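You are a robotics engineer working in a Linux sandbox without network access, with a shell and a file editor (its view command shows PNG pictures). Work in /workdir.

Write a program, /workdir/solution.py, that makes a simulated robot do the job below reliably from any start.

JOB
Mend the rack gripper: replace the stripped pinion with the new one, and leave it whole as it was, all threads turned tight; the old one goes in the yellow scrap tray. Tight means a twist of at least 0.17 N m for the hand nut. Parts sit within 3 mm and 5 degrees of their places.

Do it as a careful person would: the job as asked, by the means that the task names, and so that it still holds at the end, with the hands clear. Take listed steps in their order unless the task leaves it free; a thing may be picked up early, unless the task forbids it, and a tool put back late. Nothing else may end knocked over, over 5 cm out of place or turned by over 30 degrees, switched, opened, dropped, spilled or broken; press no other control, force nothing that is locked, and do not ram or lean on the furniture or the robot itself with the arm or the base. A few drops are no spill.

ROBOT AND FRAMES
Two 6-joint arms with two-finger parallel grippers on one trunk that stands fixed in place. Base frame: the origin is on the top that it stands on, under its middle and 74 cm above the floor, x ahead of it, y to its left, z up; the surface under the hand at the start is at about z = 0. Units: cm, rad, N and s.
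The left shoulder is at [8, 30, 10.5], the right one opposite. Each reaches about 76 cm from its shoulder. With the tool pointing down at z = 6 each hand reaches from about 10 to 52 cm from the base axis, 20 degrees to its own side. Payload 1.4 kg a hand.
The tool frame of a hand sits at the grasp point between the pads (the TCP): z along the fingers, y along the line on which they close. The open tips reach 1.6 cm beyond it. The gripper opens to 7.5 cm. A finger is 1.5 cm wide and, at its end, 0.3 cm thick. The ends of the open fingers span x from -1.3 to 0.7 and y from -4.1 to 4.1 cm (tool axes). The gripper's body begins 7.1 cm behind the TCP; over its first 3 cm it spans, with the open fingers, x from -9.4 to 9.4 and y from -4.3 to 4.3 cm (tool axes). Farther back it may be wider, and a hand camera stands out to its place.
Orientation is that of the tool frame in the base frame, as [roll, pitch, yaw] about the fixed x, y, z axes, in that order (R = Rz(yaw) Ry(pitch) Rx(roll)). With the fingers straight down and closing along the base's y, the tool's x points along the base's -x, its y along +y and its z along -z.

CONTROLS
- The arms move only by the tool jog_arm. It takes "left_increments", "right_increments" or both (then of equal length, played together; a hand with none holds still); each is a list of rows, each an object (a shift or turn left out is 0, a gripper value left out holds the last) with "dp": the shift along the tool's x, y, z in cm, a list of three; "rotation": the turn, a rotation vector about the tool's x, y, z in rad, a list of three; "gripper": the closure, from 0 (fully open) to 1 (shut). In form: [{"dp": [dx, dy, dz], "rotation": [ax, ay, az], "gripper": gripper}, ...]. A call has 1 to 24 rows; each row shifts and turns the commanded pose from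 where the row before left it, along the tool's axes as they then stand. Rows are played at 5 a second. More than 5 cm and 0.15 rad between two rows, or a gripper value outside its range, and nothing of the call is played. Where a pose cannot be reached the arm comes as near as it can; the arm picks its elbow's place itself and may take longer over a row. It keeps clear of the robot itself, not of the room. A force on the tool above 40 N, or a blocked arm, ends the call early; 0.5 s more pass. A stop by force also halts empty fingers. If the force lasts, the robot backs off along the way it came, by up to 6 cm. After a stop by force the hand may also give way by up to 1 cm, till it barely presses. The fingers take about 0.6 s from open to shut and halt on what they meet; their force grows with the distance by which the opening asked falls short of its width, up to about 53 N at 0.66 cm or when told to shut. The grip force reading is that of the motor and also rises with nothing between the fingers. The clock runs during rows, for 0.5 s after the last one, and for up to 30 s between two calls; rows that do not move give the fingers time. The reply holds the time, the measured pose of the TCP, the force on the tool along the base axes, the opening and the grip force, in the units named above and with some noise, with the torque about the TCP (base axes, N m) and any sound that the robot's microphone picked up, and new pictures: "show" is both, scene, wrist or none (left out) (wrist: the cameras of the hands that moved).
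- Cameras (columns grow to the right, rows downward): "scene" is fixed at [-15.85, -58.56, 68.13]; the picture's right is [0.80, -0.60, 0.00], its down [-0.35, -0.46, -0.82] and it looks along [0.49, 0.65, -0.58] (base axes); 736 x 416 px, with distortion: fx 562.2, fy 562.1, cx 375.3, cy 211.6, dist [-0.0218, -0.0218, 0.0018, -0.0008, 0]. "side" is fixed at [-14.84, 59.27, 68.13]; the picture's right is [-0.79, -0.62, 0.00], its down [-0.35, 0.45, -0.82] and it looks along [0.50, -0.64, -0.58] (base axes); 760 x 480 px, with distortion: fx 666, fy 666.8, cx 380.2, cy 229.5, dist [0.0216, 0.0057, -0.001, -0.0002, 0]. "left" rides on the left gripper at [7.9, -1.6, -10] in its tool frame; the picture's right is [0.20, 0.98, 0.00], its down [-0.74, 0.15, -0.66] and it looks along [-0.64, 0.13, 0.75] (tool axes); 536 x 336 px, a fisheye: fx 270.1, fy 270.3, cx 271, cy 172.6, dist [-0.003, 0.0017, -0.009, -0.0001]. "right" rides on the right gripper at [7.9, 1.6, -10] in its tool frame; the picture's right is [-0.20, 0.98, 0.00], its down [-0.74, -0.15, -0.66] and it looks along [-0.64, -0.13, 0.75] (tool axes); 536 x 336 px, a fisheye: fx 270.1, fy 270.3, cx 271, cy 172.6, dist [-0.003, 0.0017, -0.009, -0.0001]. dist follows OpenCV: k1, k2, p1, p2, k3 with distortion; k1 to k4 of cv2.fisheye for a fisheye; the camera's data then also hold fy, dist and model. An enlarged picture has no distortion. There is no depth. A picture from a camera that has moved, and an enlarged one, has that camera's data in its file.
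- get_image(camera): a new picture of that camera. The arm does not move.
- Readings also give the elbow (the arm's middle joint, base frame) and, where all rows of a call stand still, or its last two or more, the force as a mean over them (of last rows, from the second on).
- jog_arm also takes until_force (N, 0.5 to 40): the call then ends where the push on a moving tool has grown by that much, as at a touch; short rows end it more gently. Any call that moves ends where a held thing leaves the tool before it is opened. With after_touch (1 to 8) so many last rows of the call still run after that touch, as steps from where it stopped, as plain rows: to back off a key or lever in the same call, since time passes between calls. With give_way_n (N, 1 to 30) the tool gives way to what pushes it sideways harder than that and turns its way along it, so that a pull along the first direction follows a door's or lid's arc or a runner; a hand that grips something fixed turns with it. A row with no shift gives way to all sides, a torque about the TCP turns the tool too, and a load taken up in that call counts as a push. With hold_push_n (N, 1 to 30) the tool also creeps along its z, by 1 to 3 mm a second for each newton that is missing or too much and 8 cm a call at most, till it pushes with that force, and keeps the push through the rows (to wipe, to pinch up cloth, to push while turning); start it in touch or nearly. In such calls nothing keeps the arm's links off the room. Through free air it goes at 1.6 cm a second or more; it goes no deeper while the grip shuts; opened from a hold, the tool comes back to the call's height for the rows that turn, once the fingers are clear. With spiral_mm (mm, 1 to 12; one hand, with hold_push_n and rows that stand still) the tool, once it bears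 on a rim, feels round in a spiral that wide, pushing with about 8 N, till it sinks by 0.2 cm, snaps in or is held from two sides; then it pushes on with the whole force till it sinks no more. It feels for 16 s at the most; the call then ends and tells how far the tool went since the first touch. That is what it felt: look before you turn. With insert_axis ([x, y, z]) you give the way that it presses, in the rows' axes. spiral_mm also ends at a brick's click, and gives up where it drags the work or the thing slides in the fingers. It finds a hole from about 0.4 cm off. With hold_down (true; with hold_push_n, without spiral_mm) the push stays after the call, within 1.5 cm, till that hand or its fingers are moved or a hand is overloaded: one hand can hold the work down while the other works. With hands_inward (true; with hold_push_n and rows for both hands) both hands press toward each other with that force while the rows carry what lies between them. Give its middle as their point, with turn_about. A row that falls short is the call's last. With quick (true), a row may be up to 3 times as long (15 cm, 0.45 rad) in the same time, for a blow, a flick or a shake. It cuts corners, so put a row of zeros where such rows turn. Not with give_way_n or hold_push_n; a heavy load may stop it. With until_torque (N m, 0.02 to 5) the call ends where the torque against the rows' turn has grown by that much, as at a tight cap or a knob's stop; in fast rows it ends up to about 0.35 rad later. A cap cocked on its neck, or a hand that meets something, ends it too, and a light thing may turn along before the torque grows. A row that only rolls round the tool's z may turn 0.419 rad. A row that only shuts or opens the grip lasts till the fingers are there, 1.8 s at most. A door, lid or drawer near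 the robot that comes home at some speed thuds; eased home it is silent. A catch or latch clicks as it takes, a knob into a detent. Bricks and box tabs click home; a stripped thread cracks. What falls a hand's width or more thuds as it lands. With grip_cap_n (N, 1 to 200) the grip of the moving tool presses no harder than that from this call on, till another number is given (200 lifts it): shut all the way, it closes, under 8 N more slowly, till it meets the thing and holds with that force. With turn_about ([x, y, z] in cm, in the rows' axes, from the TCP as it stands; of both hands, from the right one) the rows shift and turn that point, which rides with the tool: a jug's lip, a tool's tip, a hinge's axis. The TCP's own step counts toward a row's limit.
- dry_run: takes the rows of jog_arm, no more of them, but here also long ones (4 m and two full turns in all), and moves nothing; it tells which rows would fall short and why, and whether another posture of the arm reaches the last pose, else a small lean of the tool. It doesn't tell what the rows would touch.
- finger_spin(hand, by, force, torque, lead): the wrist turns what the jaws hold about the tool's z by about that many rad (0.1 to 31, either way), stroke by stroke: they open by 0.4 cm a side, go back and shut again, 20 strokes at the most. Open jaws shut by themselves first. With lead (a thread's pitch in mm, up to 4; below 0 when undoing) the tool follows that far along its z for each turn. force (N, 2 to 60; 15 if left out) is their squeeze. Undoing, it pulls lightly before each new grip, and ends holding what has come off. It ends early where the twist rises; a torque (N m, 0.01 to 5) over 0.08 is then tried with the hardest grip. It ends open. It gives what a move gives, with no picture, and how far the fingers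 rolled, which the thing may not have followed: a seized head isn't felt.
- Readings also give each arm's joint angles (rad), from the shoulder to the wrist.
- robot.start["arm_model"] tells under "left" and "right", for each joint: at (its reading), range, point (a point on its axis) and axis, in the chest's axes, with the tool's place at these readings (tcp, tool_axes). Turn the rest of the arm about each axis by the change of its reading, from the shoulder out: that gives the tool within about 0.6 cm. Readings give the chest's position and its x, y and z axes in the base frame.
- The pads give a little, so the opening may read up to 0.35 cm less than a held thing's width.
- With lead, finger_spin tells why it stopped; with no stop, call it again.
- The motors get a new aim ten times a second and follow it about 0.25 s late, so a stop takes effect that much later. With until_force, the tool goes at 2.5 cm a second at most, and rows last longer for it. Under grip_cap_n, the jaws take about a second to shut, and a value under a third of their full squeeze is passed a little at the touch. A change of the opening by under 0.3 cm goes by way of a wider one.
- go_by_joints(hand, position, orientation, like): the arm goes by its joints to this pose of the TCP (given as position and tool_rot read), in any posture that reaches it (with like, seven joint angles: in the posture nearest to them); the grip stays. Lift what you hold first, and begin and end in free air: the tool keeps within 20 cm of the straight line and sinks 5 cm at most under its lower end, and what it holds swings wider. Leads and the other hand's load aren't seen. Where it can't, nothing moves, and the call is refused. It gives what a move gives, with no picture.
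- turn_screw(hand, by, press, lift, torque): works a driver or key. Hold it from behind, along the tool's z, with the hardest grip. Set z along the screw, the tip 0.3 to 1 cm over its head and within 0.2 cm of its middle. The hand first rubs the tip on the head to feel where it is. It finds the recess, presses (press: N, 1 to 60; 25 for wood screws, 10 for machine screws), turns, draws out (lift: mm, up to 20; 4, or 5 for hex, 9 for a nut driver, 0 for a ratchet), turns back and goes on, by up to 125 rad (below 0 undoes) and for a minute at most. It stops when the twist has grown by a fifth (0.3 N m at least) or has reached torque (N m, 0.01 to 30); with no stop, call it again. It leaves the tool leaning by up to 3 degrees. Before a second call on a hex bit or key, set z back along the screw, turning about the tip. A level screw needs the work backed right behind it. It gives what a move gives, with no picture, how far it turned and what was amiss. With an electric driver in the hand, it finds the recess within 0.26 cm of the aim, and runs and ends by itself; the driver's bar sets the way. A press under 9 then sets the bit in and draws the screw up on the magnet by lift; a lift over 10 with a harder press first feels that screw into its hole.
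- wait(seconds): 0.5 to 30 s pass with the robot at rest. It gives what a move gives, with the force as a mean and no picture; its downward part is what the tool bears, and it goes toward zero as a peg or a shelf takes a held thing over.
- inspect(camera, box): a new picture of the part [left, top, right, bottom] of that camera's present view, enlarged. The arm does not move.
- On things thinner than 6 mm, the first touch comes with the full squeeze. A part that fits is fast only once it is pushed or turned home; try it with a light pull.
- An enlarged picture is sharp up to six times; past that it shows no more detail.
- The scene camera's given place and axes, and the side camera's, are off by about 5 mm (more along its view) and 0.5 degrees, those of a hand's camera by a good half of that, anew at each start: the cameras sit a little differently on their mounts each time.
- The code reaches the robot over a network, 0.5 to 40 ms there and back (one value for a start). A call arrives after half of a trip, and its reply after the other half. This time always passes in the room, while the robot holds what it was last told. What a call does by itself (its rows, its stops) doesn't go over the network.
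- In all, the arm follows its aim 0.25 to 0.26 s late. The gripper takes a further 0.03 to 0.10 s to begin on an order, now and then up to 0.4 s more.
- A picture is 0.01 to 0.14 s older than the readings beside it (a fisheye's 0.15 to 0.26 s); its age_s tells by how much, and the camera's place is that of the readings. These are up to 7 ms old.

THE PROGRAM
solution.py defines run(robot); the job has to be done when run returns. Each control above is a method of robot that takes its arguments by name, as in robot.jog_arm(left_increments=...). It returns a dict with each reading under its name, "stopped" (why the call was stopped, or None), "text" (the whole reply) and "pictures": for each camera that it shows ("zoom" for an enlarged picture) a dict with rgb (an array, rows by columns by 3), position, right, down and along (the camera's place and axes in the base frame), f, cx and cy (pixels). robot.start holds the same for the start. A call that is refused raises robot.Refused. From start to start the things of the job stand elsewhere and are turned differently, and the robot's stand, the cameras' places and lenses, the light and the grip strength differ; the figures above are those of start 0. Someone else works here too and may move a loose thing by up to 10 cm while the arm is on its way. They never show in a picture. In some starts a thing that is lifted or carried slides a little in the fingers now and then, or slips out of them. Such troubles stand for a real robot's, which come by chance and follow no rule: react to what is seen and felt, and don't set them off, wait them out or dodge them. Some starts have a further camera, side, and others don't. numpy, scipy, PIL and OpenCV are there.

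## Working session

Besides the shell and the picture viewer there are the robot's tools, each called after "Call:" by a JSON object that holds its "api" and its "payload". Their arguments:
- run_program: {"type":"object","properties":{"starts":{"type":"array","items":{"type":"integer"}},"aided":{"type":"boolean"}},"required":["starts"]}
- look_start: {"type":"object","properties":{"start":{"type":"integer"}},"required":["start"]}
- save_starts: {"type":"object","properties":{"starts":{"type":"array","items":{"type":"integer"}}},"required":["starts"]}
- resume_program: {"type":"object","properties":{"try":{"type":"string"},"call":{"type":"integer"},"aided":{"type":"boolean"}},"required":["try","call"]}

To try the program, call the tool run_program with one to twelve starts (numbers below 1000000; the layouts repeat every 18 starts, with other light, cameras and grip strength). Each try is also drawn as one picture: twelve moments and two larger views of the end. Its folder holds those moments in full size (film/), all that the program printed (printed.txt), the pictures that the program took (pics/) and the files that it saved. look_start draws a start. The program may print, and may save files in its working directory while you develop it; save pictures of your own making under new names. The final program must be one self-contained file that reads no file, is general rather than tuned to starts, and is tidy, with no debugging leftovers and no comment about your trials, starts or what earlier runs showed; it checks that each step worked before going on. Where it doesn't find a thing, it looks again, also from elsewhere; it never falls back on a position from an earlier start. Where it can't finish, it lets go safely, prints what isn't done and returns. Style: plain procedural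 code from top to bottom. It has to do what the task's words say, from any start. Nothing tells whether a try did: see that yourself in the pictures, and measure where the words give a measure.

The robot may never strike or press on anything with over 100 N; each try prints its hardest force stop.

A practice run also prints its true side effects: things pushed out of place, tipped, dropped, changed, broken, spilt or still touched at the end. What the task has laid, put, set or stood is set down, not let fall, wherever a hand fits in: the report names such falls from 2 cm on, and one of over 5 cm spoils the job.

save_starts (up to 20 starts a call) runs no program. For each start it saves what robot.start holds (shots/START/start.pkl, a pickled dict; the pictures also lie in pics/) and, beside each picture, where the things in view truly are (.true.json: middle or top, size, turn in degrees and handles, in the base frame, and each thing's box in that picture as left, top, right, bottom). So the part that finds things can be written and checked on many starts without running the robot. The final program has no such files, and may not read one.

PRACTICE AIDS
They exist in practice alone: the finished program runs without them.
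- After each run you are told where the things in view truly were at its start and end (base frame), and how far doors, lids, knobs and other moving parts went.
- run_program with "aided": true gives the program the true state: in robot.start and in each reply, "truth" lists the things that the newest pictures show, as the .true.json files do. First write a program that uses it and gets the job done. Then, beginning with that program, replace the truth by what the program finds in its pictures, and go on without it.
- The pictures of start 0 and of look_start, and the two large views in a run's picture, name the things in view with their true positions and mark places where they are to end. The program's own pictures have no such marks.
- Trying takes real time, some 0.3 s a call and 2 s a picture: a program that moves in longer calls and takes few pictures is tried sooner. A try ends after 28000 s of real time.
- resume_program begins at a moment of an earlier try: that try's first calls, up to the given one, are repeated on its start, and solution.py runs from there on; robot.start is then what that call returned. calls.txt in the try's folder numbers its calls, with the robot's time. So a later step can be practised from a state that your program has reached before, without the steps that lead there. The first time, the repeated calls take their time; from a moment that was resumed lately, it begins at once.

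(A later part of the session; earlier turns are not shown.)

```bash
cd /workdir; cat dev/p4_arms.py dev/p5_ways.py
```

```text
# ---------------------------------------------------------------- arms

def tool_reading(reply, hand):
    return frame(reply[hand + "_position"], Rotation.from_euler("xyz", reply[hand + "_tool_rot"]).as_matrix())


def new_arm(start, hand):
    """An arm's model and state.

    "joints" and "aim" are in the motors' terms; the true joint angles differ from theirs by "offsets". "mount" is
    the camera's pose in the tool's frame, and "hold" that of the "held" part.
    """
    model = start["arm_model"][hand]
    chest = frame(start["chest position"], nearest_rotation(np.array(start["chest axes"]).T))
    axes = np.array(model["axis"])[JOINTS] @ chest[:3, :3].T
    arm = {"hand": hand, "rest": np.array(model["at"])[JOINTS], "range": np.array(model["range"])[JOINTS],
           "axes": axes / length(axes)[:, None], "pivots": carry(chest, np.array(model["point"])[JOINTS]),
           "tool": chest @ frame(model["tcp"], nearest_rotation(np.array(model["tool_axes"]).T)),
           "offsets": np.zeros(6), "mount": inverse(tool_reading(start, hand)) @ camera_pose(start["pictures"][hand]),
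           "held": None, "hold": None, "mounted": False, "calibrated": False}
    note_reply(arm, start)
    start_afresh(arm)
    return arm


def start_afresh(arm):
    arm.update(aim=forward(arm, arm["joints"])[0], meant=arm["joints"], drag=np.zeros(6))


def note_reply(arm, reply):
    hand = arm["hand"]
    joints = np.array(reply[hand + "_joint angles"])[JOINTS]
    finer = solve_joints(arm, tool_reading(reply, hand), joints)
    arm.update(joints=joints if finer is None else finer, opening=reply[hand + "_opening"])
    return reply


def forward(arm, joints):
    """The tool's pose at these joint angles, and its Jacobian."""
    T, axes, pivots = np.eye(4), [], []
    for axis, pivot, R in zip(arm["axes"], arm["pivots"], turn(arm["axes"] * (joints - arm["rest"])[:, None])):
        axes.append(T[:3, :3] @ axis)
        pivots.append(carry(T, pivot))
        T = T @ frame(pivot - R @ pivot, R)
    T = T @ arm["tool"]
    return T, np.c_[np.cross(axes, T[:3, 3] - pivots), axes].T


def polar(arm, position):
    """The distance and bearing of a place from the arm's base."""
    x, y = position[:2] - arm["pivots"][0, :2]
    return np.hypot(x, y), np.arctan2(y, x)


def solve_joints(arm, T, joints=None):
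    """Joint angles, elbow up, that put the tool at T; None if it is out of reach."""
    if joints is None:
        bearing = polar(arm, carry(T @ inverse(arm["tool"]), arm["pivots"][5]))[1]
        joints = np.array([bearing * np.sign(arm["axes"][0, 2]), 0.3, 1.6, 1.2, np.pi / 2,
                           wrap(heading(T) - bearing) * np.sign(arm["axes"][5, 2])])
    for _ in range(14):
        pose, J = forward(arm, joints)
        miss = difference(T, pose)
        if np.abs(miss).max() < 2e-4:
            return joints
        step = np.linalg.lstsq(J, miss, rcond=None)[0]
        joints = joints + step * min(1, 0.5 / np.abs(step).max())
    return None


def true_pose(arm):
    return forward(arm, arm["joints"] + arm["offsets"])[0]


def meant_pose(arm):
    return forward(arm, arm["meant"] + arm["offsets"])[0]


def joints_for(arm, T, margin=0.04):
    """The motors' angles that truly put the tool at T; None if they cannot."""
    joints = solve_joints(arm, T)
    if joints is None:
        return None
    joints = joints - arm["offsets"]
    return joints if np.all((joints > arm["range"][:, 0] + margin) & (joints < arm["range"][:, 1] - margin)) else None


def leaning_joints(arm, T):
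    """The motors' angles for T, with the fingers leaning outward as far as the wrist needs it."""
    bearing, angle = polar(arm, T[:3, 3])[1], 0
    while angle < 1:
        joints = solve_joints(arm, displaced(T, angle * np.array([0, 0, 0, np.sin(bearing), -np.cos(bearing), 0])))
        excess = 0.15 if joints is None else joints[3] - arm["offsets"][3] - arm["range"][3, 1] + 0.02
        if excess <= 0:
            return np.clip(joints - arm["offsets"], arm["range"][:, 0] + 0.015, arm["range"][:, 1] - 0.015)
        angle += 0.6 * excess + 0.004
    raise Trouble(f"the {arm['hand']} hand cannot reach {np.round(T[:3, 3], 1)}")


def play(robot, arm, way, opening=None, **options):
    """Lead the motors through a list of joint angles, one row for each, aiming ahead of each joint's friction.

    With an opening, the fingers go to it first. Notices when a held part has left the fingers.
    """
    rows = [] if opening is None else [{"gripper": 1 - opening / 7.5}]
    for joints in way:
        arm["drag"] = np.clip(arm["drag"] + (joints - arm["meant"]) / 0.003, -1, 1)
        arm["meant"] = joints
        aimed = np.clip(joints + arm["drag"] * FRICTION, arm["range"][:, 0] + 0.014, arm["range"][:, 1] - 0.014)
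        before, arm["aim"] = arm["aim"], forward(arm, aimed)[0]
        step = inverse(before) @ arm["aim"]
        rows.append({"dp": step[:3, 3].tolist(), "rotation": turn_vector(step[:3, :3]).tolist()})
    for first in range(0, len(rows), 24):
        reply = note_reply(arm, robot.jog_arm(**{arm["hand"] + "_increments": rows[first:first + 24]},
                                              quick=True, **options))
        if reply["stopped"]:
            start_afresh(arm)
        part = arm["held"]
        if part and arm["opening"] < part["squeezed"] + 0.25:
            part.update(pose=true_pose(arm) @ arm["hold"], lost=True)
            arm["held"] = None
            raise Trouble(f"the {part['name']} slipped out of the fingers")
        if reply["stopped"]:
            if "until_torque" in options:
                break
            raise Trouble(f"the {arm['hand']} arm was stopped: {reply['stopped']}")
    return reply


def correct_aim(arm, share):
    """In free air the motors' place tells where their aim lies; the next rows make up for its error."""
    told = forward(arm, arm["joints"] + arm["drag"] * FRICTION)[0]
    arm["aim"] = displaced(arm["aim"], share * difference(told, arm["aim"]))


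def straight(arm, here, T, step):
    """Joint angles along the straight way between two true poses."""
    change = difference(T, here)
    count = int(max(length(change[:3]) / step, length(change[3:]) / 0.15)) + 1
    return [leaning_joints(arm, displaced(here, change * (k + 1) / count)) for k in range(count)]


def glide(robot, arm, T, step=0.4):
    way = straight(arm, meant_pose(arm), T, step)
    return play(robot, arm, way + way[-1:])


def shift_up(robot, arm, height, step=0.4):
    return glide(robot, arm, raised(meant_pose(arm), height), step)


def set_opening(robot, arm, opening, **options):
    return play(robot, arm, [], opening, **options)


def held_up(arm):
    """How far the tool stays above the place that it is sent to."""
    return true_pose(arm)[2, 3] - meant_pose(arm)[2, 3]


# ---------------------------------------------------------------- ways through the room

def part_points(part):
    return carry(part["pose"], part["outline"])


def cell_index(points):
    return np.clip(np.round((points[..., :2] - GRID[0, 0]) / CELL).astype(int), 0, np.array(GRID.shape[:2]) - 1)


def ground(room, without=()):
    """How high things stand over each cell. Where no bare table was seen, a slope is taken to rise from its edge."""
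    H, known = room["housing"], room["bare"].copy()
    heights = np.zeros(known.shape, np.float32)
    blocks = [((0, 0), (5.6, 8.6), 0.8), ((0, 0), (4.5, 7.7), DECK)]
    for side, shift in zip((1, -1), room["racks"]):
        blocks += [((side * STUD_X, 0), (0.4, 0.4), STUD_TOP), ((0, side * (FINGER_Y + shift)), (0.9, 0.75), RACK_TOP)]
    for middle, half, top in blocks:
        heights = np.maximum(heights, top * footprint(GRID, H @ frame([*middle, 0]), half))
    posts = [((0, 0), 5.6, 5), ((0, 0), 3.2, 40)] + [(arm["pivots"][0, :2], 5, 40) for arm in room["arms"].values()]
    for middle, radius, top in posts:
        heights = np.maximum(heights, top * (length(GRID - middle) < radius))
    if room["tray"] is not None:
        away = length(GRID - room["tray"][:2, 3])
        heights = np.maximum(heights, np.where(away < 3.8, 0.4, 3.0) * (away < 8))
    for part in room["parts"]:
        if part["pose"] is not None and not part["lost"] and all(arm["held"] is not part for arm in room["arms"].values()):
            points = part_points(part)
            under = np.zeros(known.shape, np.uint8)
            cv2.fillConvexPoly(under, cv2.convexHull(cell_index(points)[:, ::-1].astype(np.int32)), 1)
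            known |= widened(under, 1.2) > 0
            if all(part is not other for other in without):
                heights = np.maximum(heights, points[:, 2].max() * under)
    known |= widened(heights, 1.2) > 0
    slope = 1.4 * CELL * (cv2.distanceTransform((~known).astype(np.uint8), cv2.DIST_L2, 3) - 1)
    return np.maximum(heights, slope).astype(np.float32)


def widened(heights, margin):
    size = 2 * round(margin / CELL) + 1
    return cv2.dilate(heights, cv2.getStructuringElement(cv2.MORPH_ELLIPSE, (size, size)))


def depth_into(heights, T, points):
    """By how much a pose has to rise for the points, given in its axes, to lie above the heights."""
    points = carry(T, points)
    return (heights[tuple(cell_index(points).T)] - np.maximum(points[:, 2], 0)).max()


def best_pose(room, arm, poses, opening, part, need=0.4):
    """Of these tool poses, the one within reach that leaves the hand most room and its camera a clear view."""
    heights = ground(room, [part])
    wider = {margin: widened(heights, margin) for margin in (0.4, 0.8, 1.6, 2.4)}
    points = np.r_[hand_points(opening), np.linspace([2.5, 0, -1.5], arm["mount"][:3, 3], 8)]
    rated = []
    for T in poses:
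        margin = max([0] + [m for m in wider if depth_into(wider[m], T, points) < 0.02])
        roll = abs(wrap(heading(T) - polar(arm, T[:3, 3])[1]))
        turning = abs(wrap(heading(T) - heading(meant_pose(arm))))
        if margin >= need:
            rated.append((0.35 * roll + 0.5 * turning - margin, T))
    for _, T in sorted(rated, key=lambda pair: pair[0]):
        if joints_for(arm, T) is not None and joints_for(arm, raised(T, 3.2), 0.02) is not None:
            return T
    return None


def swing(arm, T, timing):
    """Poses from the present one to T that swing round the arm's base; timing below 1 turns the hand early."""
    ends = []
    for pose in (meant_pose(arm), T):
        radius, bearing = polar(arm, pose[:3, 3])
        tilt = turn_vector(inverse(downward([0, 0, 0], heading(pose)))[:3, :3] @ pose[:3, :3])
        ends.append(np.array([radius, bearing, wrap(heading(pose) - bearing), pose[2, 3], *tilt]))
    change = np.abs(ends[1] - ends[0])
    count = int(max(np.hypot(change[0], change[1] * max(ends[0][0], ends[1][0])), 10 * length(change[[2, 4, 5]]))) + 2
    poses = []
    for share in np.linspace(0, 1, count):
        radius, bearing, _, height, *tilt = ends[0] + share * (ends[1] - ends[0])
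        roll = ends[0][2] + np.clip(2 * share - timing if timing in (0, 1) else share, 0, 1) * (ends[1][2] - ends[0][2])
        place = arm["pivots"][0, :2] + radius * np.array([np.cos(bearing), np.sin(bearing)])
        poses.append(downward([*place, height], bearing + roll) @ frame(rotation=turn(tilt)))
    return poses


def way_to(room, arm, T):
    """Joint angles that take the hand up, over whatever stands in its way, and down to T."""
    here = meant_pose(arm)
    change = difference(T, here)
    if length(change[:2]) < 1.5 and length(change[3:]) < 0.3:
        return straight(arm, here, T, 1.5)
    heights = np.maximum(widened(ground(room), 1.2), 2) + 1
    points = hand_points(arm["opening"])
    if arm["held"]:
        points = np.r_[points, carry(arm["hold"], arm["held"]["outline"])]
    routes = []
    for timing in (0.5, 0, 1):
        poses = swing(arm, T, timing)
        levels = np.array([pose[2, 3] + depth_into(heights, pose, points) for pose in poses])
        routes.append((levels.max() + 0.3 * (timing != 0.5), poses, maximum_filter1d(levels, 7)))
    top, poses, levels = min(routes, key=lambda route: route[0])
    if top > 26:
        raise Trouble(f"the {arm['hand']} hand has no clear way to {np.round(T[:3, 3], 1)}")
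    levels = np.maximum(levels, np.minimum(here[2, 3], T[2, 3]))
    levels = np.minimum(np.maximum.accumulate(np.maximum(levels, here[2, 3] - np.arange(len(levels)))),
                        np.maximum.accumulate(np.maximum(levels[::-1], T[2, 3] - np.arange(len(levels))))[::-1])
    poses = [raised(pose, level - pose[2, 3]) for pose, level in zip(poses, levels)]
    way = straight(arm, here, poses[0], 2)
    way.append(way[-1])
    for before, after in zip(poses[::2], poses[2::2] + poses[-1:]):
        steps = int(max(length(difference(after, before)[:3]) / 3.5, length(difference(after, before)[3:]) / 0.3)) + 1
        way += [leaning_joints(arm, displaced(before, difference(after, before) * (k + 1) / steps)) for k in range(steps)]
    return way + way[-1:] + straight(arm, poses[-1], T, 2)


def travel(robot, room, arm, T):
    way = way_to(room, arm, T)
    play(robot, arm, way + way[-1:])
    correct_aim(arm, 0.7)


def arrive(robot, room, arm, T):
    """Go to the true pose T and come down onto it with every joint from the same side each time."""
    joints = leaning_joints(arm, T)
    fall = np.linalg.solve(forward(arm, joints)[1], [0, 0, 1, 0, 0, 0])
    sway = np.array([0.012, 0, 0, 0, -0.022, 0.022])
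    landing = [joints + height * fall + share * sway
               for height, share in ((0.7, 1), (0.7, 1), (0.55, 0.6), (0.35, 0.25), (0.15, 0), (0, 0), (0, 0), (0, 0))]
    play(robot, arm, way_to(room, arm, raised(T, 0.7))[:-1] + landing)
    correct_aim(arm, 0.8)


def rest_pose(arm):
    return downward(arm["pivots"][0] * [1, 1.05, 0] + [19, 0, 15], 0)


def over_housing(room, arm, roll=0.0):
    place = room["housing"][:3, 3] + [0, 0, 13]
    return downward(place, polar(arm, place)[1] + roll)


def withdraw(robot, room, arm):
    if length(meant_pose(arm)[:3, 3] - rest_pose(arm)[:3, 3]) > 3:
        travel(robot, room, arm, rest_pose(arm))


def go_to_look(robot, room, arm, place, swerve=0.0):
    """Hold the hand high, so that its camera sees the place beyond the fingertips."""
    radius, bearing = polar(arm, place)
    stand = np.clip(radius - 4, 20, 32)
    bearing = np.clip(bearing + swerve, -1.3, 1.3)
    position = np.array([*(arm["pivots"][0, :2] + stand * np.array([np.cos(bearing), np.sin(bearing)])), 15.5])
    back = position + [-8 * np.cos(bearing), -8 * np.sin(bearing), 10]
    yaw = bearing + np.clip(wrap(np.arctan2(*(place[:2] - back[:2])[::-1]) - bearing), -1.8, 1.8)
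    tilt = np.clip(np.arctan2(length(place[:2] - back[:2]), 25) - 0.45, 0, 0.5)
    travel(robot, room, arm, downward(position, yaw) @ frame(rotation=turn([0, -tilt, 0])))
```

```bash
cd /workdir; cat dev/p6_looking.py dev/p7_finding.py
```

```text
# ---------------------------------------------------------------- looking

def view(robot, room, camera, points=None):
    """A new picture; with points, one that is enlarged to take them in. Its screens are solids that hide things."""
    picture = dict(room["cameras"][camera], screens=[])
    arm = room["arms"].get(camera)
    if arm:
        tool = true_pose(arm)
        picture.update(pose=tool @ arm["mount"], screens=placed(tool, finger_shape(arm["opening"]))[1])
    if points is None:
        picture["rgb"] = robot.get_image(camera=camera)["pictures"][camera]["rgb"]
        if not arm or arm["calibrated"]:
            room["bare"] |= cv2.erode(plan_view(picture, "table", 0), np.ones((3, 3), np.uint8)) > 0.9
    else:
        size, pixels = np.array(picture["rgb"].shape[1::-1]), project(picture, points)
        low = np.clip(pixels.min(0), 0, size - 24)
        box = [int(v) for v in (*low, *np.clip(pixels.max(0), low + 24, size))]
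        zoom = robot.inspect(camera=camera, box=box)["pictures"]["zoom"]
        shrink = min(1, 75 * length(points.mean(0) - picture["pose"][:3, 3]) / zoom["f"])
        picture = {"rgb": cv2.resize(zoom["rgb"], None, fx=shrink, fy=shrink, interpolation=cv2.INTER_AREA),
                   "f": shrink * zoom["f"], **{key: shrink * (zoom[key] + 0.5) - 0.5 for key in ("cx", "cy")},
                   **{key: picture[key] for key in ("pose", "screens", "green")}}
    return dict(picture, tones=255 * np.sqrt(picture["rgb"].astype(np.float32) / 255))


def around(points, margin):
    return (points[:, None] + block((-margin, margin), (-margin, margin), [0])).reshape(-1, 3)


def rack_pose(side, shift):
    return upright([0, side * shift, 0], (side < 0) * np.pi)


def housing_shape(room):
    edges, solids = joined([body_shape()] + [placed(rack_pose(*rack), rack_shape()) for rack in zip((1, -1), room["racks"])])
    for part in room["parts"]:
        if part["seated"]:
            solids += placed(inverse(room["housing"]) @ part["pose"], part["shape"])[1]
    return edges, solids


def fit_housing(robot, room, camera, span, yaws=(0,)):
    """An enlarged picture of the housing, where it seems to stand in it, and the fit's quality."""
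    H = room["housing"]
    picture = view(robot, room, camera, around(carry(H, block((-4.5, 4.5), (-7, 7), (4, 8))), span / 2))
    guesses = [H @ upright([0, 0, 0], yaw) for yaw in yaws]
    T, quality = find_shape(picture, guesses, housing_shape(room), span, [1.5, 1.5, 1.5, 0.06, 0.06, 0.1])
    if span > 1:
        T, quality = find_shape(picture, [T], housing_shape(room), 0.5, [1, 1, 1, 0.06, 0.06, 0.06])
    return picture, T, quality


def note_housing(room, pose):
    """The housing stands level on the table at this pose, with the parts that sit on it."""
    pose = upright([*pose[:2, 3], 0], heading(pose))
    for part in room["parts"]:
        if part["seated"]:
            part["pose"] = pose @ inverse(room["housing"]) @ part["pose"]
    room["housing"] = pose


def take_bearings(robot, room, arm, span=0.6):
    """Tell from a picture of the housing where the hand truly is, or that the housing has moved; returns the picture."""
    for span, yaws in ((span, [0]), (3, (0, -0.1, 0.1))):
        picture, T, quality = fit_housing(robot, room, arm["hand"], span, yaws)
        if quality > 0.5:
            change = difference(T, room["housing"])
            if length(change[:2]) > 0.8 or abs(change[5]) > 0.04:
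                note_housing(room, T)
            mend = room["housing"] @ inverse(T)
            arm["offsets"] += np.linalg.solve(forward(arm, arm["joints"] + arm["offsets"])[1],
                                              difference(mend @ true_pose(arm), true_pose(arm)))
            return dict(picture, pose=mend @ picture["pose"], screens=[carry(mend, s) for s in picture["screens"]])
    room["housing lost"] = True
    raise Trouble(f"the {arm['hand']} hand's camera does not make out the housing")


def measure_racks(room, picture):
    """How far each rack's finger stands outward of the place in rack_shape."""
    edges, solids = housing_shape(room)
    picture = dict(picture, screens=picture["screens"] + [carry(room["housing"], s) for s in solids[:5] + solids[9:]])
    for k, side in enumerate((1, -1)):
        guesses = [room["housing"] @ rack_pose(side, shift) for shift in np.arange(-2, 0.9, 0.07)]
        T = best_guesses(picture, guesses, rack_shape(), 0)[0]
        T, quality = fit_shape(picture, T, rack_shape(), [0.02, 0.3, 0.01, 0.001, 0.001, 0.001], (4, 3, 2.5))
        if quality > 0.35:
            room["racks"][k] = side * (inverse(room["housing"]) @ T)[1, 3]


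def calibrate_camera(robot, room, arm):
    """Find where the camera sits on the hand from the look of the open fingers."""
    edges = finger_shape(7.5)[0]
    for yaw in (0, 0.9, -0.9, 1.6, -1.6):
        glide(robot, arm, downward(rest_pose(arm)[:3, 3], yaw), 2.5)
        tool = true_pose(arm)
        picture = dict(view(robot, room, arm["hand"], carry(tool, block([0.7], (-4.6, 4.6), (2.5, -2)))), screens=[])
        T, quality = find_shape(picture, [tool], (edges, []), 0.9, [0.4, 0.4, 0.4, 0.006, 0.006, 0.006])
        if quality > 0.75:
            arm.update(mount=inverse(T) @ picture["pose"], mounted=True)
            return
    raise Trouble(f"the {arm['hand']} hand's camera does not make out its fingers")


def calibrate_arm(robot, room, arm, first):
    """Fit the joints' offsets, and for the first arm the housing's place too, to several views of the housing."""
    H, views = room["housing"], []
    go_to_look(robot, room, arm, H[:3, 3])
    for roll in (None, 1.2, -1.2, 0) if first else [None]:
        if roll is not None:
            arrive(robot, room, arm, over_housing(room, arm, roll))
        _, T, quality = fit_housing(robot, room, arm["hand"], 1.2 if views else 4, (0,) if views else (0, -0.1, 0.1))
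        if quality > 0.5:
            views.append((arm["joints"], inverse(T) @ true_pose(arm)))
        if not views:
            room["housing lost"] = True
            raise Trouble(f"the {arm['hand']} hand's camera does not make out the housing")

        def misfit(x):
            seen = [difference(H @ upright([*x[:2], 0], x[2]) @ tool, forward(arm, joints + x[3:])[0])
                    for joints, tool in views]
            return np.r_[np.ravel(seen / np.repeat([0.08, 0.006], 3)), x[:3] / [0.8, 0.8, 0.08] * (1 if first else 1000),
                         x[3:] / 0.025]

        x = least_squares(misfit, np.zeros(9)).x
        note_housing(room, H @ upright([*x[:2], 0], x[2]))
        arm["offsets"] = x[3:]
    arm["calibrated"] = True


def sight_part(robot, room, camera, part, span):
    """Look closely at a part that should stand upright near its noted pose, and note where it does."""
    pose = part["pose"]
    picture = view(robot, room, camera, around(part_points(part), span + 0.2))
    yaws = [0]
    if part["period"] and span > 0.6:
        yaws = np.linspace(-0.19, 0.19, 7)
    T, quality = find_shape(picture, [pose @ upright([0, 0, 0], yaw) for yaw in yaws], part["shape"], span,
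                            [1, 1, 0.4, 0.012, 0.012, 0.2])
    if quality < (0.45 if part["colour"] == "brown" else 0.6):
        return False
    part["pose"] = upright(T[:3, 3], heading(T))
    return True


def check_hold(robot, room, arm):
    """Measure how the part lies in the fingers."""
    part, tool = arm["held"], true_pose(arm)
    picture = view(robot, room, arm["hand"], around(carry(tool @ arm["hold"], part["outline"]), 0.4))
    T, quality = find_shape(picture, [tool @ arm["hold"]], part["shape"], 0.6, [0.3, 0.3, 0.3, 0.03, 0.03, 0.05])
    if quality < 0.55:
        guesses = [tool @ frame([0, 0, 1], turn([0, tilt, 0])) @ frame([0, 0, slide - 1]) @ arm["hold"]
                   for tilt in np.linspace(-0.45, 0.45, 7) for slide in (0, 0.4)]
        T, quality = find_shape(picture, guesses, part["shape"], 0.8, [0.4, 0.4, 0.4, 0.1, 0.1, 0.1], 4)
    if quality < 0.45:
        return False
    arm["hold"] = inverse(tool) @ T
    return True


# ---------------------------------------------------------------- finding things

def fixed_pictures(robot, room):
    return {camera: view(robot, room, camera) for camera in room["cameras"] if camera not in room["arms"]}


def pictures_from_everywhere(robot, room, near):
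    """Yields cameras and their pictures: the fixed ones, then the hands' from more and more places around near."""
    yield from fixed_pictures(robot, room).items()
    for x, y in ((0, 0), (0, 14), (0, -14), (-14, 0), (8, 0), (0, 32), (0, -32), (-18, 22), (-18, -22)):
        place = np.array([near[0] + x, near[1] + y, 0])
        arm = min(room["arms"].values(), key=lambda arm: polar(arm, place)[0])
        make_ready(robot, room, arm)
        go_to_look(robot, room, arm, place)
        yield arm["hand"], view(robot, room, arm["hand"])
        yield from fixed_pictures(robot, room).items()


def find_housing(robot, room):
    before = room["housing"]
    for camera, picture in pictures_from_everywhere(robot, room, before[:2, 3]):
        score, pose = spot(picture, "red")[0]
        if score > 0.1:
            note_housing(room, upright(pose[:3, 3], heading(before) + wrap(heading(pose) - heading(before), np.pi)))
            _, T, quality = fit_housing(robot, room, camera, 2, (0, -0.08, 0.08))
            note_housing(room, upright(pose[:3, 3], heading(T)) if quality > 0.4 else before)
            if quality > 0.4:
                room["housing lost"] = False
                return
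    raise Trouble("the gripper is nowhere to be seen")


def find_tray(robot, room):
    room["tray"] = None
    for _, picture in pictures_from_everywhere(robot, room, (26, -20)):
        radius, pose = spot_tray(picture)
        if radius > 3.2:
            room["tray"] = pose
            return
    raise Trouble("the yellow tray is nowhere to be seen")


def recognise(robot, room, camera, picture, part):
    """Try the places in this picture where the part may stand; notes its pose if one of them bears a closer look."""
    others = [other["pose"][:2, 3] for other in room["parts"]
              if other is not part and other["colour"] == part["colour"] and not other["lost"]]
    for score, pose in spot(picture, part["colour"]):
        if score > 0.25 and all(length(pose[:2, 3] - place) > 2.2 for place in others):
            trial = dict(part, pose=pose)
            if sight_part(robot, room, camera, trial, 1.2):
                part.update(pose=upright([*trial["pose"][:2, 3], 0], heading(trial["pose"])), lost=False)
                return True
    return False


def find_part(robot, room, part):
    near = room["housing"] if part["pose"] is None else part["pose"]
    for camera, picture in pictures_from_everywhere(robot, room, near[:2, 3]):
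        if recognise(robot, room, camera, picture, part):
            return
    raise Trouble(f"the {part['name']} is nowhere to be seen")


def keep_track(robot, room):
    """Note it if someone has moved the tray or a part that stands on the table."""
    for camera, picture in fixed_pictures(robot, room).items():
        radius, pose = spot_tray(picture)
        if room["tray"] is not None and radius > 4.2 and length(pose[:2, 3] - room["tray"][:2, 3]) > 3:
            room["tray"] = pose
        for part in room["parts"]:
            if part["colour"] == "white" and not part["seated"] and not part["lost"]:
                score, pose = spot(picture, "white")[0]
                if score > 0.75 and length(pose[:2, 3] - part["pose"][:2, 3]) > 3:
                    recognise(robot, room, camera, picture, part)


def make_ready(robot, room, arm):
    for other in room["arms"].values():
        if not other["mounted"]:
            calibrate_camera(robot, room, other)
        elif other is not arm:
            withdraw(robot, room, other)
    if not arm["calibrated"] and not room["housing lost"]:
        calibrate_arm(robot, room, arm, not any(other["calibrated"] for other in room["arms"].values()))
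```

```bash
cd /workdir; cat dev/p8_handling.py dev/p9_job.py
```

```text
# ---------------------------------------------------------------- handling parts

def grasp_for(room, arm, part, pose, need=0.4):
    """The best tool pose for taking a part that stands upright at pose; None if the arm has none."""
    yaws = (0, np.pi) if part["colour"] == "tinted" else YAWS
    grasps = [pose @ downward([0, 0, part["grip"] + TIP], yaw) for yaw in yaws]
    return best_pose(room, arm, grasps, part["gape"], part, 0 if part["seated"] and pose is part["pose"] else need)


def free_spot(room, part, arms):
    """A bare place near the housing where each of the arms can set the part down and take it again."""
    H = room["housing"]
    spare = CELL * cv2.distanceTransform(((ground(room, [part]) == 0) & room["bare"]).astype(np.uint8), cv2.DIST_L2, 5)
    cells = GRID[::4, ::4][spare[::4, ::4] > part["radius"] + 2.6]
    costs = length(cells - H[:2, 3] + [5, 0])
    for arm in arms:
        radii = length(cells - arm["pivots"][0, :2])
        costs += 3 * np.maximum(radii - 34, 0) + 3 * np.maximum(19 - radii, 0)
    for cell in cells[np.argsort(costs)[:40]]:
        pose = upright([*cell, 0], heading(H))
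        if all(grasp_for(room, arm, part, pose, 1.6) is not None for arm in arms):
            return pose
    raise Trouble(f"there is no free place for the {part['name']}")


def hover_over(robot, room, arm, part, choose):
    """Bring the open fingers exactly over a part; choose gives the grasp. Returns it, or None if the part is gone."""
    set_opening(robot, arm, part["gape"])
    for attempt in range(5):
        grasp = choose()
        if grasp is None:
            return None
        hover = raised(grasp, part["height"] - part["grip"] + (1.6 if part["colour"] == "tinted" else 0.7))
        before = part["pose"]
        arrive(robot, room, arm, hover)
        if part["seated"]:
            take_bearings(robot, room, arm, 0.6 if attempt else 1.5)
        elif not sight_part(robot, room, arm["hand"], part, 0.5 if attempt else 2):
            part["lost"] = True
            return None
        move = part["pose"] @ inverse(before)
        if part["colour"] != "tinted":
            move = frame(part["pose"][:3, 3] - before[:3, 3])
        miss = difference(move @ hover, true_pose(arm))
        if length(miss[:2]) < 0.1 + 0.03 * attempt and abs(miss[2]) < 0.3 and abs(miss[5]) < 0.025:
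            return move @ grasp
    raise Trouble(f"the hand does not settle over the {part['name']}")


def squeeze(robot, arm, part):
    part["squeezed"] = part["width"] - 0.7
    set_opening(robot, arm, part["squeezed"])
    if abs(arm["opening"] - part["width"] - 0.05) > 0.3:
        raise Trouble(f"the fingers have no proper hold of the {part['name']}")


def note_held(arm, part):
    hold = inverse(true_pose(arm)) @ part["pose"]
    arm.update(held=part, hold=frame([0, -hold[1, 3], 0]) @ hold)
    part["seated"] = False


def pick_up(robot, room, arm, part):
    make_ready(robot, room, arm)
    grasp = hover_over(robot, room, arm, part, lambda: grasp_for(room, arm, part, part["pose"]))
    if grasp is None:
        return False
    glide(robot, arm, grasp)
    if held_up(arm) > 0.45:
        part["lost"] = not part["seated"]
        raise Trouble(f"the fingers met something on their way down to the {part['name']}")
    squeeze(robot, arm, part)
    lift = STUD_TOP + 0.7 - part["pose"][2, 3] if part["seated"] else 0.8
    note_held(arm, part)
    shift_up(robot, arm, lift)
    return True


def let_go(robot, arm):
    part = arm["held"]
    shift_up(robot, arm, np.clip(held_up(arm) - 0.05, 0, 1))
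    if not part["seated"]:
        part["pose"] = true_pose(arm) @ arm["hold"]
    arm["held"] = None
    set_opening(robot, arm, part["gape"])
    shift_up(robot, arm, max(part_points(part)[:, 2].max() + 0.8 + TIP - meant_pose(arm)[2, 3], 0), 0.8)


def placing_for(room, arm, goal, yaws, need=0.4):
    poses = [goal @ upright([0, 0, 0], yaw) @ inverse(arm["hold"]) for yaw in yaws]
    tool = best_pose(room, arm, poses, arm["held"]["gape"], arm["held"], need)
    if tool is None:
        raise Trouble(f"the {arm['hand']} hand cannot bring the {arm['held']['name']} to its place")
    return tool


def set_down(robot, room, arm, goal):
    """Lower the held part till it stands at goal, let it go and see that it stays."""
    part, tool = arm["held"], placing_for(room, arm, goal, YAWS)
    travel(robot, room, arm, raised(tool, 1))
    shift_up(robot, arm, -1.25, 0.3)
    for _ in range(4):
        if held_up(arm) < 0.17:
            shift_up(robot, arm, -0.25)
    let_go(robot, arm)
    part["pose"] = upright(part["pose"][:3, 3], heading(part["pose"]))
    part["lost"] = not sight_part(robot, room, arm["hand"], part, 0.8)
    if part["lost"]:
        raise Trouble(f"the {part['name']} does not stand where it was set down")


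def take(robot, room, part, arms):
    """Get the part into one of these arms, by way of the other arm and the table if need be; returns that arm."""
    for _ in range(6):
        for arm in arms:
            if arm["held"] is part:
                return arm
        if part["lost"]:
            find_part(robot, room, part)
        able = [arm for arm in arms + list(room["arms"].values()) if grasp_for(room, arm, part, part["pose"]) is not None]
        if not able:
            raise Trouble(f"neither hand can get at the {part['name']}")
        if any(able[0] is arm for arm in arms):
            if pick_up(robot, room, able[0], part):
                return able[0]
        else:
            halfway = free_spot(room, part, [able[0], arms[0]])
            if pick_up(robot, room, able[0], part):
                set_down(robot, room, able[0], halfway)
    raise Trouble(f"the {part['name']} cannot be picked up")


def press_home(robot, arm, tool, entries):
    """Lower the held part to the tool pose, pausing where it has entered by a little; tells whether it got there."""
    for height in entries:
        glide(robot, arm, raised(tool, height - 0.55), 0.25)
        if held_up(arm) > 0.35:
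            return False
    glide(robot, arm, raised(tool, -0.3), 0.3)
    return true_pose(arm)[2, 3] < tool[2, 3] + 0.25


def seat(robot, room, arm, place, entries):
    """Put the held part on its pin or studs, at this place in the housing. Its foot meets them at the entries' heights."""
    part, entries = arm["held"], np.subtract(entries, place[2, 3])
    yaws = (0, np.pi) if part["colour"] == "tinted" else YAWS
    for nudge in ((0, 0, 0), (0, 0, 0), (0.12, 0, 0.04), (-0.12, 0, -0.04), (0, 0.12, 0), (0, -0.12, 0)):
        aimed = place @ upright([*nudge[:2], 0], nudge[2] * (part["colour"] == "white"))
        for attempt in range(5):
            arrive(robot, room, arm, raised(placing_for(room, arm, room["housing"] @ aimed, yaws, 0), entries[0] + 0.5))
            take_bearings(robot, room, arm)
            if not check_hold(robot, room, arm):
                raise Trouble(f"the {part['name']} does not lie right in the fingers")
            tool = placing_for(room, arm, room["housing"] @ aimed, yaws, 0)
            miss = difference(raised(tool, entries[0] + 0.5), true_pose(arm))
            if length(miss[:2]) < 0.06 + 0.015 * attempt and length(miss[3:]) < 0.02 + 0.005 * attempt:
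                break
        if press_home(robot, arm, tool, entries):
            part.update(pose=room["housing"] @ place, seated=True)
            return
        glide(robot, arm, raised(tool, entries[0] + 0.7))
    raise Trouble(f"the {part['name']} does not go into its place")


# ---------------------------------------------------------------- threads

def stroke_ends(arm, place):
    """The yaws between which the hand can turn about this place in one stroke."""
    yaws = polar(arm, place)[1] + np.arange(-2.3, 2.31, 0.08)
    stops = np.flatnonzero([True] + [joints_for(arm, downward(place, yaw), 0.05) is None for yaw in yaws] + [True])
    widest = np.diff(stops).argmax()
    if stops[widest + 1] - stops[widest] < 8:
        raise Trouble(f"the {arm['hand']} hand cannot turn at the stud")
    return yaws[stops[widest]], yaws[stops[widest + 1] - 2]


def hand_yaw(arm):
    here = meant_pose(arm)
    return polar(arm, here[:3, 3])[1] + wrap(heading(here) - polar(arm, here[:3, 3])[1])


def stroke(robot, arm, place, yaw, opening=None, **options):
    """Set the fingers, then turn about the upright line through the place, ending there at this yaw."""
    here, first = meant_pose(arm), hand_yaw(arm)
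    shares = np.cumsum(np.r_[0.35, np.ones(int(abs(yaw - first) / 0.36)), 0.35])
    way = [leaning_joints(arm, downward(here[:3, 3] + share * (place - here[:3, 3]), first + share * (yaw - first)))
           for share in shares / shares[-1]]
    return play(robot, arm, way, opening, **options)


def nut_grasp(nut):
    return nut["pose"][:3, 3] + [0, 0, nut["grip"] + TIP]


def comes_off(robot, arm):
    """Pull lightly on the nut; tells whether it follows."""
    before = true_pose(arm)[2, 3]
    for least in (0.08, 0.45):
        shift_up(robot, arm, 0.55, 0.3)
        if true_pose(arm)[2, 3] - before < least:
            return False
    return True


def get_to_nut(robot, room, arm, nut):
    """Lower the open fingers around a nut on its stud; returns the ends of a stroke."""
    make_ready(robot, room, arm)
    ends = stroke_ends(arm, nut_grasp(nut) + [0, 0, 1.5])
    yaw = np.clip(heading(room["housing"]), ends[0] + 0.2, ends[1] - 0.2)
    glide(robot, arm, hover_over(robot, room, arm, nut, lambda: downward(nut_grasp(nut), yaw)), 0.5)
    if held_up(arm) > 0.45:
        raise Trouble(f"the fingers met something on their way down to the {nut['name']}")
    return ends


def unscrew(robot, room, arm, nut):
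    """Turn a nut off its stud; ends holding it above the stud."""
    first, last = get_to_nut(robot, room, arm, nut)
    top = DECK + 0.8 + THREAD_LENGTH
    for _ in range(int(60 / (last - first))):
        stroke(robot, arm, nut_grasp(nut), first, nut["gape"])
        correct_aim(arm, 0.5)
        nut["pose"] = raised(nut["pose"], min(THREAD_LEAD * (last - first), top - nut["pose"][2, 3]))
        nut["squeezed"] = nut["width"] - 0.7
        stroke(robot, arm, nut_grasp(nut), last, nut["squeezed"])
        if arm["opening"] < nut["width"] - 0.3:
            raise Trouble(f"the fingers have no proper hold of the {nut['name']}")
        if nut["pose"][2, 3] > top - 0.05:
            hold = inverse(true_pose(arm)) @ upright([*true_pose(arm)[:2, 3], nut["pose"][2, 3]])
            if comes_off(robot, arm):
                arm.update(held=nut, hold=hold)
                nut["seated"] = False
                return shift_up(robot, arm, 0.5)
    raise Trouble(f"the {nut['name']} does not come off")


def tighten(robot, arm, nut, first):
    """Turn on in small steps; tells whether the twist on the nut has risen well above what counts as tight."""
    if hand_yaw(arm) < first + 0.8:
        stroke(robot, arm, nut_grasp(nut), first + 1.2, nut["gape"])
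        set_opening(robot, arm, 0)
    twists = [0]
    while len(twists) < 10 and twists[-1] < 0.33:
        twists.append(stroke(robot, arm, nut_grasp(nut), hand_yaw(arm) - 0.08)[arm["hand"] + "_moment"][2])
    return np.convolve(twists, [0.5, 0.5]).max() > 0.27


def screw_on(robot, arm, nut):
    """Turn a nut down its stud till it is tight; the fingers are around it."""
    first, last = stroke_ends(arm, nut_grasp(nut) + [0, 0, 1.5])
    for _ in range(int(70 / (last - first))):
        begin = hand_yaw(arm)
        reply = stroke(robot, arm, nut_grasp(nut) - [0, 0, 0.1], first, nut["width"] - 0.7, until_torque=0.15)
        if arm["opening"] < nut["width"] - 0.3:
            raise Trouble(f"the fingers have no proper hold of the {nut['name']}")
        nut["pose"] = raised(nut["pose"], max(THREAD_LEAD * (hand_yaw(arm) - begin), DECK + 0.8 - nut["pose"][2, 3]))
        if reply["stopped"] and tighten(robot, arm, nut, first):
            return
        stroke(robot, arm, nut_grasp(nut), last, nut["gape"])
        correct_aim(arm, 0.5)
    raise Trouble(f"the {nut['name']} does not get tight")


# ---------------------------------------------------------------- the job

def new_room(start):
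    """What is known of the room; until the housing is seen, it is supposed to stand between the arms."""
    arms = {hand: new_arm(start, hand) for hand in ("left", "right")}
    H = frame(sum(rest_pose(arm)[:3, 3] for arm in arms.values()) * [0.5, 0.5, 0])
    parts = [dict(new_part(name, colour), pose=H @ frame([x, 0, z]), seated=True) for name, colour, x, z in (
        ("near nut", "blue", -STUD_X, DECK + 0.8), ("far nut", "blue", STUD_X, DECK + 0.8),
        ("cover", "tinted", 0, DECK), ("stripped pinion", "brown", 0, FLOOR))]
    return {"arms": arms, "housing": H, "housing lost": True, "racks": [0.0, 0.0], "tray": None,
            "parts": parts + [dict(new_part("new pinion", "white"), pose=H, lost=True)],
            "cameras": {name: dict(picture, pose=camera_pose(picture), green=table_colour(picture))
                        for name, picture in start["pictures"].items()},
            "bare": np.zeros(GRID.shape[:2], bool)}


def worker(room):
    return min(room["arms"].values(), key=lambda arm: polar(arm, room["housing"][:3, 3])[0] - 2 * arm["calibrated"])


def survey(robot, room, new_pinion):
    """Find the things of the job and calibrate the hand that will work on the housing."""
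    find_tray(robot, room)
    find_part(robot, room, new_pinion)
    arm = worker(room)
    make_ready(robot, room, arm)
    travel(robot, room, arm, over_housing(room, arm))
    view(robot, room, arm["hand"])
    measure_racks(room, take_bearings(robot, room, arm))
    room["rack places"] = list(room["racks"])


def take_off(robot, room, part):
    """Take a nut or the cover off the housing and set it down on the table."""
    arm = worker(room)
    keep_track(robot, room)
    place = free_spot(room, part, [arm])
    if part["seated"] and part["colour"] == "blue":
        unscrew(robot, room, arm, part)
    else:
        take(robot, room, part, [arm])
    set_down(robot, room, arm, place)


def scrap(robot, room, part):
    keep_track(robot, room)
    if room["tray"] is None:
        find_tray(robot, room)
    able = [arm for arm in sorted(room["arms"].values(), key=lambda arm: polar(arm, part["pose"][:3, 3])[0])
            if grasp_for(room, arm, part, room["tray"]) is not None]
    if not able:
        raise Trouble("neither hand reaches into the tray")
    arm = take(robot, room, part, able)
    for _ in range(3):
        travel(robot, room, arm, raised(placing_for(room, arm, room["tray"], YAWS), 7))
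        radius, pose = spot_tray(view(robot, room, arm["hand"]))
        if radius < 1.5:
            break
        room["tray"] = pose
        if radius > 3.4:
            return set_down(robot, room, arm, pose)
    room["tray"] = None
    raise Trouble("the tray is not where it was")


def fit_pinion(robot, room, part):
    arm = take(robot, room, part, [worker(room)])
    seat(robot, room, arm, upright([0, 0, FLOOR], np.mean(room["racks"]) / PITCH_RADIUS), (PIN_TOP, DECK))
    let_go(robot, arm)


def fit_cover(robot, room, part):
    arm = take(robot, room, part, [worker(room)])
    seat(robot, room, arm, frame([0, 0, DECK]), (STUD_TOP, FLOOR + 2.4))
    let_go(robot, arm)


def fit_nut(robot, room, nut):
    arm = worker(room)
    if nut["seated"]:
        get_to_nut(robot, room, arm, nut)
    else:
        take(robot, room, nut, [arm])
        x = STUD_X if nut["name"] == "far nut" else -STUD_X
        seat(robot, room, arm, frame([x, 0, DECK + 0.8 + THREAD_LENGTH]), [STUD_TOP])
        arm["held"] = None
    screw_on(robot, arm, nut)
    set_opening(robot, arm, nut["gape"])
    shift_up(robot, arm, 2.5, 0.8)


def stand_back(robot, room):
    """Lift the hands straight up from whatever they are at."""
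    for arm in room["arms"].values():
        if arm["held"] is None and arm["opening"] < 6:
            set_opening(robot, arm, min(arm["opening"] + 0.8, 6.25))
        if meant_pose(arm)[2, 3] < 12.5:
            shift_up(robot, arm, 13 - meant_pose(arm)[2, 3], 1)
            correct_aim(arm, 0.7)


def attempt(robot, room, step, part):
    """Do a step, trying it again after trouble; tells whether it was done."""
    for tries in range(6):
        try:
            if tries:
                stand_back(robot, room)
            if room["housing lost"]:
                find_housing(robot, room)
            step(robot, room, part)
            return True
        except (Trouble, robot.Refused) as trouble:
            print("Trouble:", trouble)
    return False


def run(robot):
    room = new_room(robot.start)
    near, far, cover, old, new = room["parts"]
    steps = [("find the", survey, new), ("take off the", take_off, near), ("take off the", take_off, far),
             ("take off the", take_off, cover), ("scrap the", scrap, old), ("fit the", fit_pinion, new),
             ("fit the", fit_cover, cover), ("screw on the", fit_nut, far), ("screw on the", fit_nut, near)]
    while steps and attempt(robot, room, *steps[0][1:]):
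        steps.pop(0)
    for arm in room["arms"].values():
        withdraw(robot, room, arm)
    print("Not done: " + ", ".join(f"{words} {part['name']}" for words, _, part in steps) if steps else "Done.")
```

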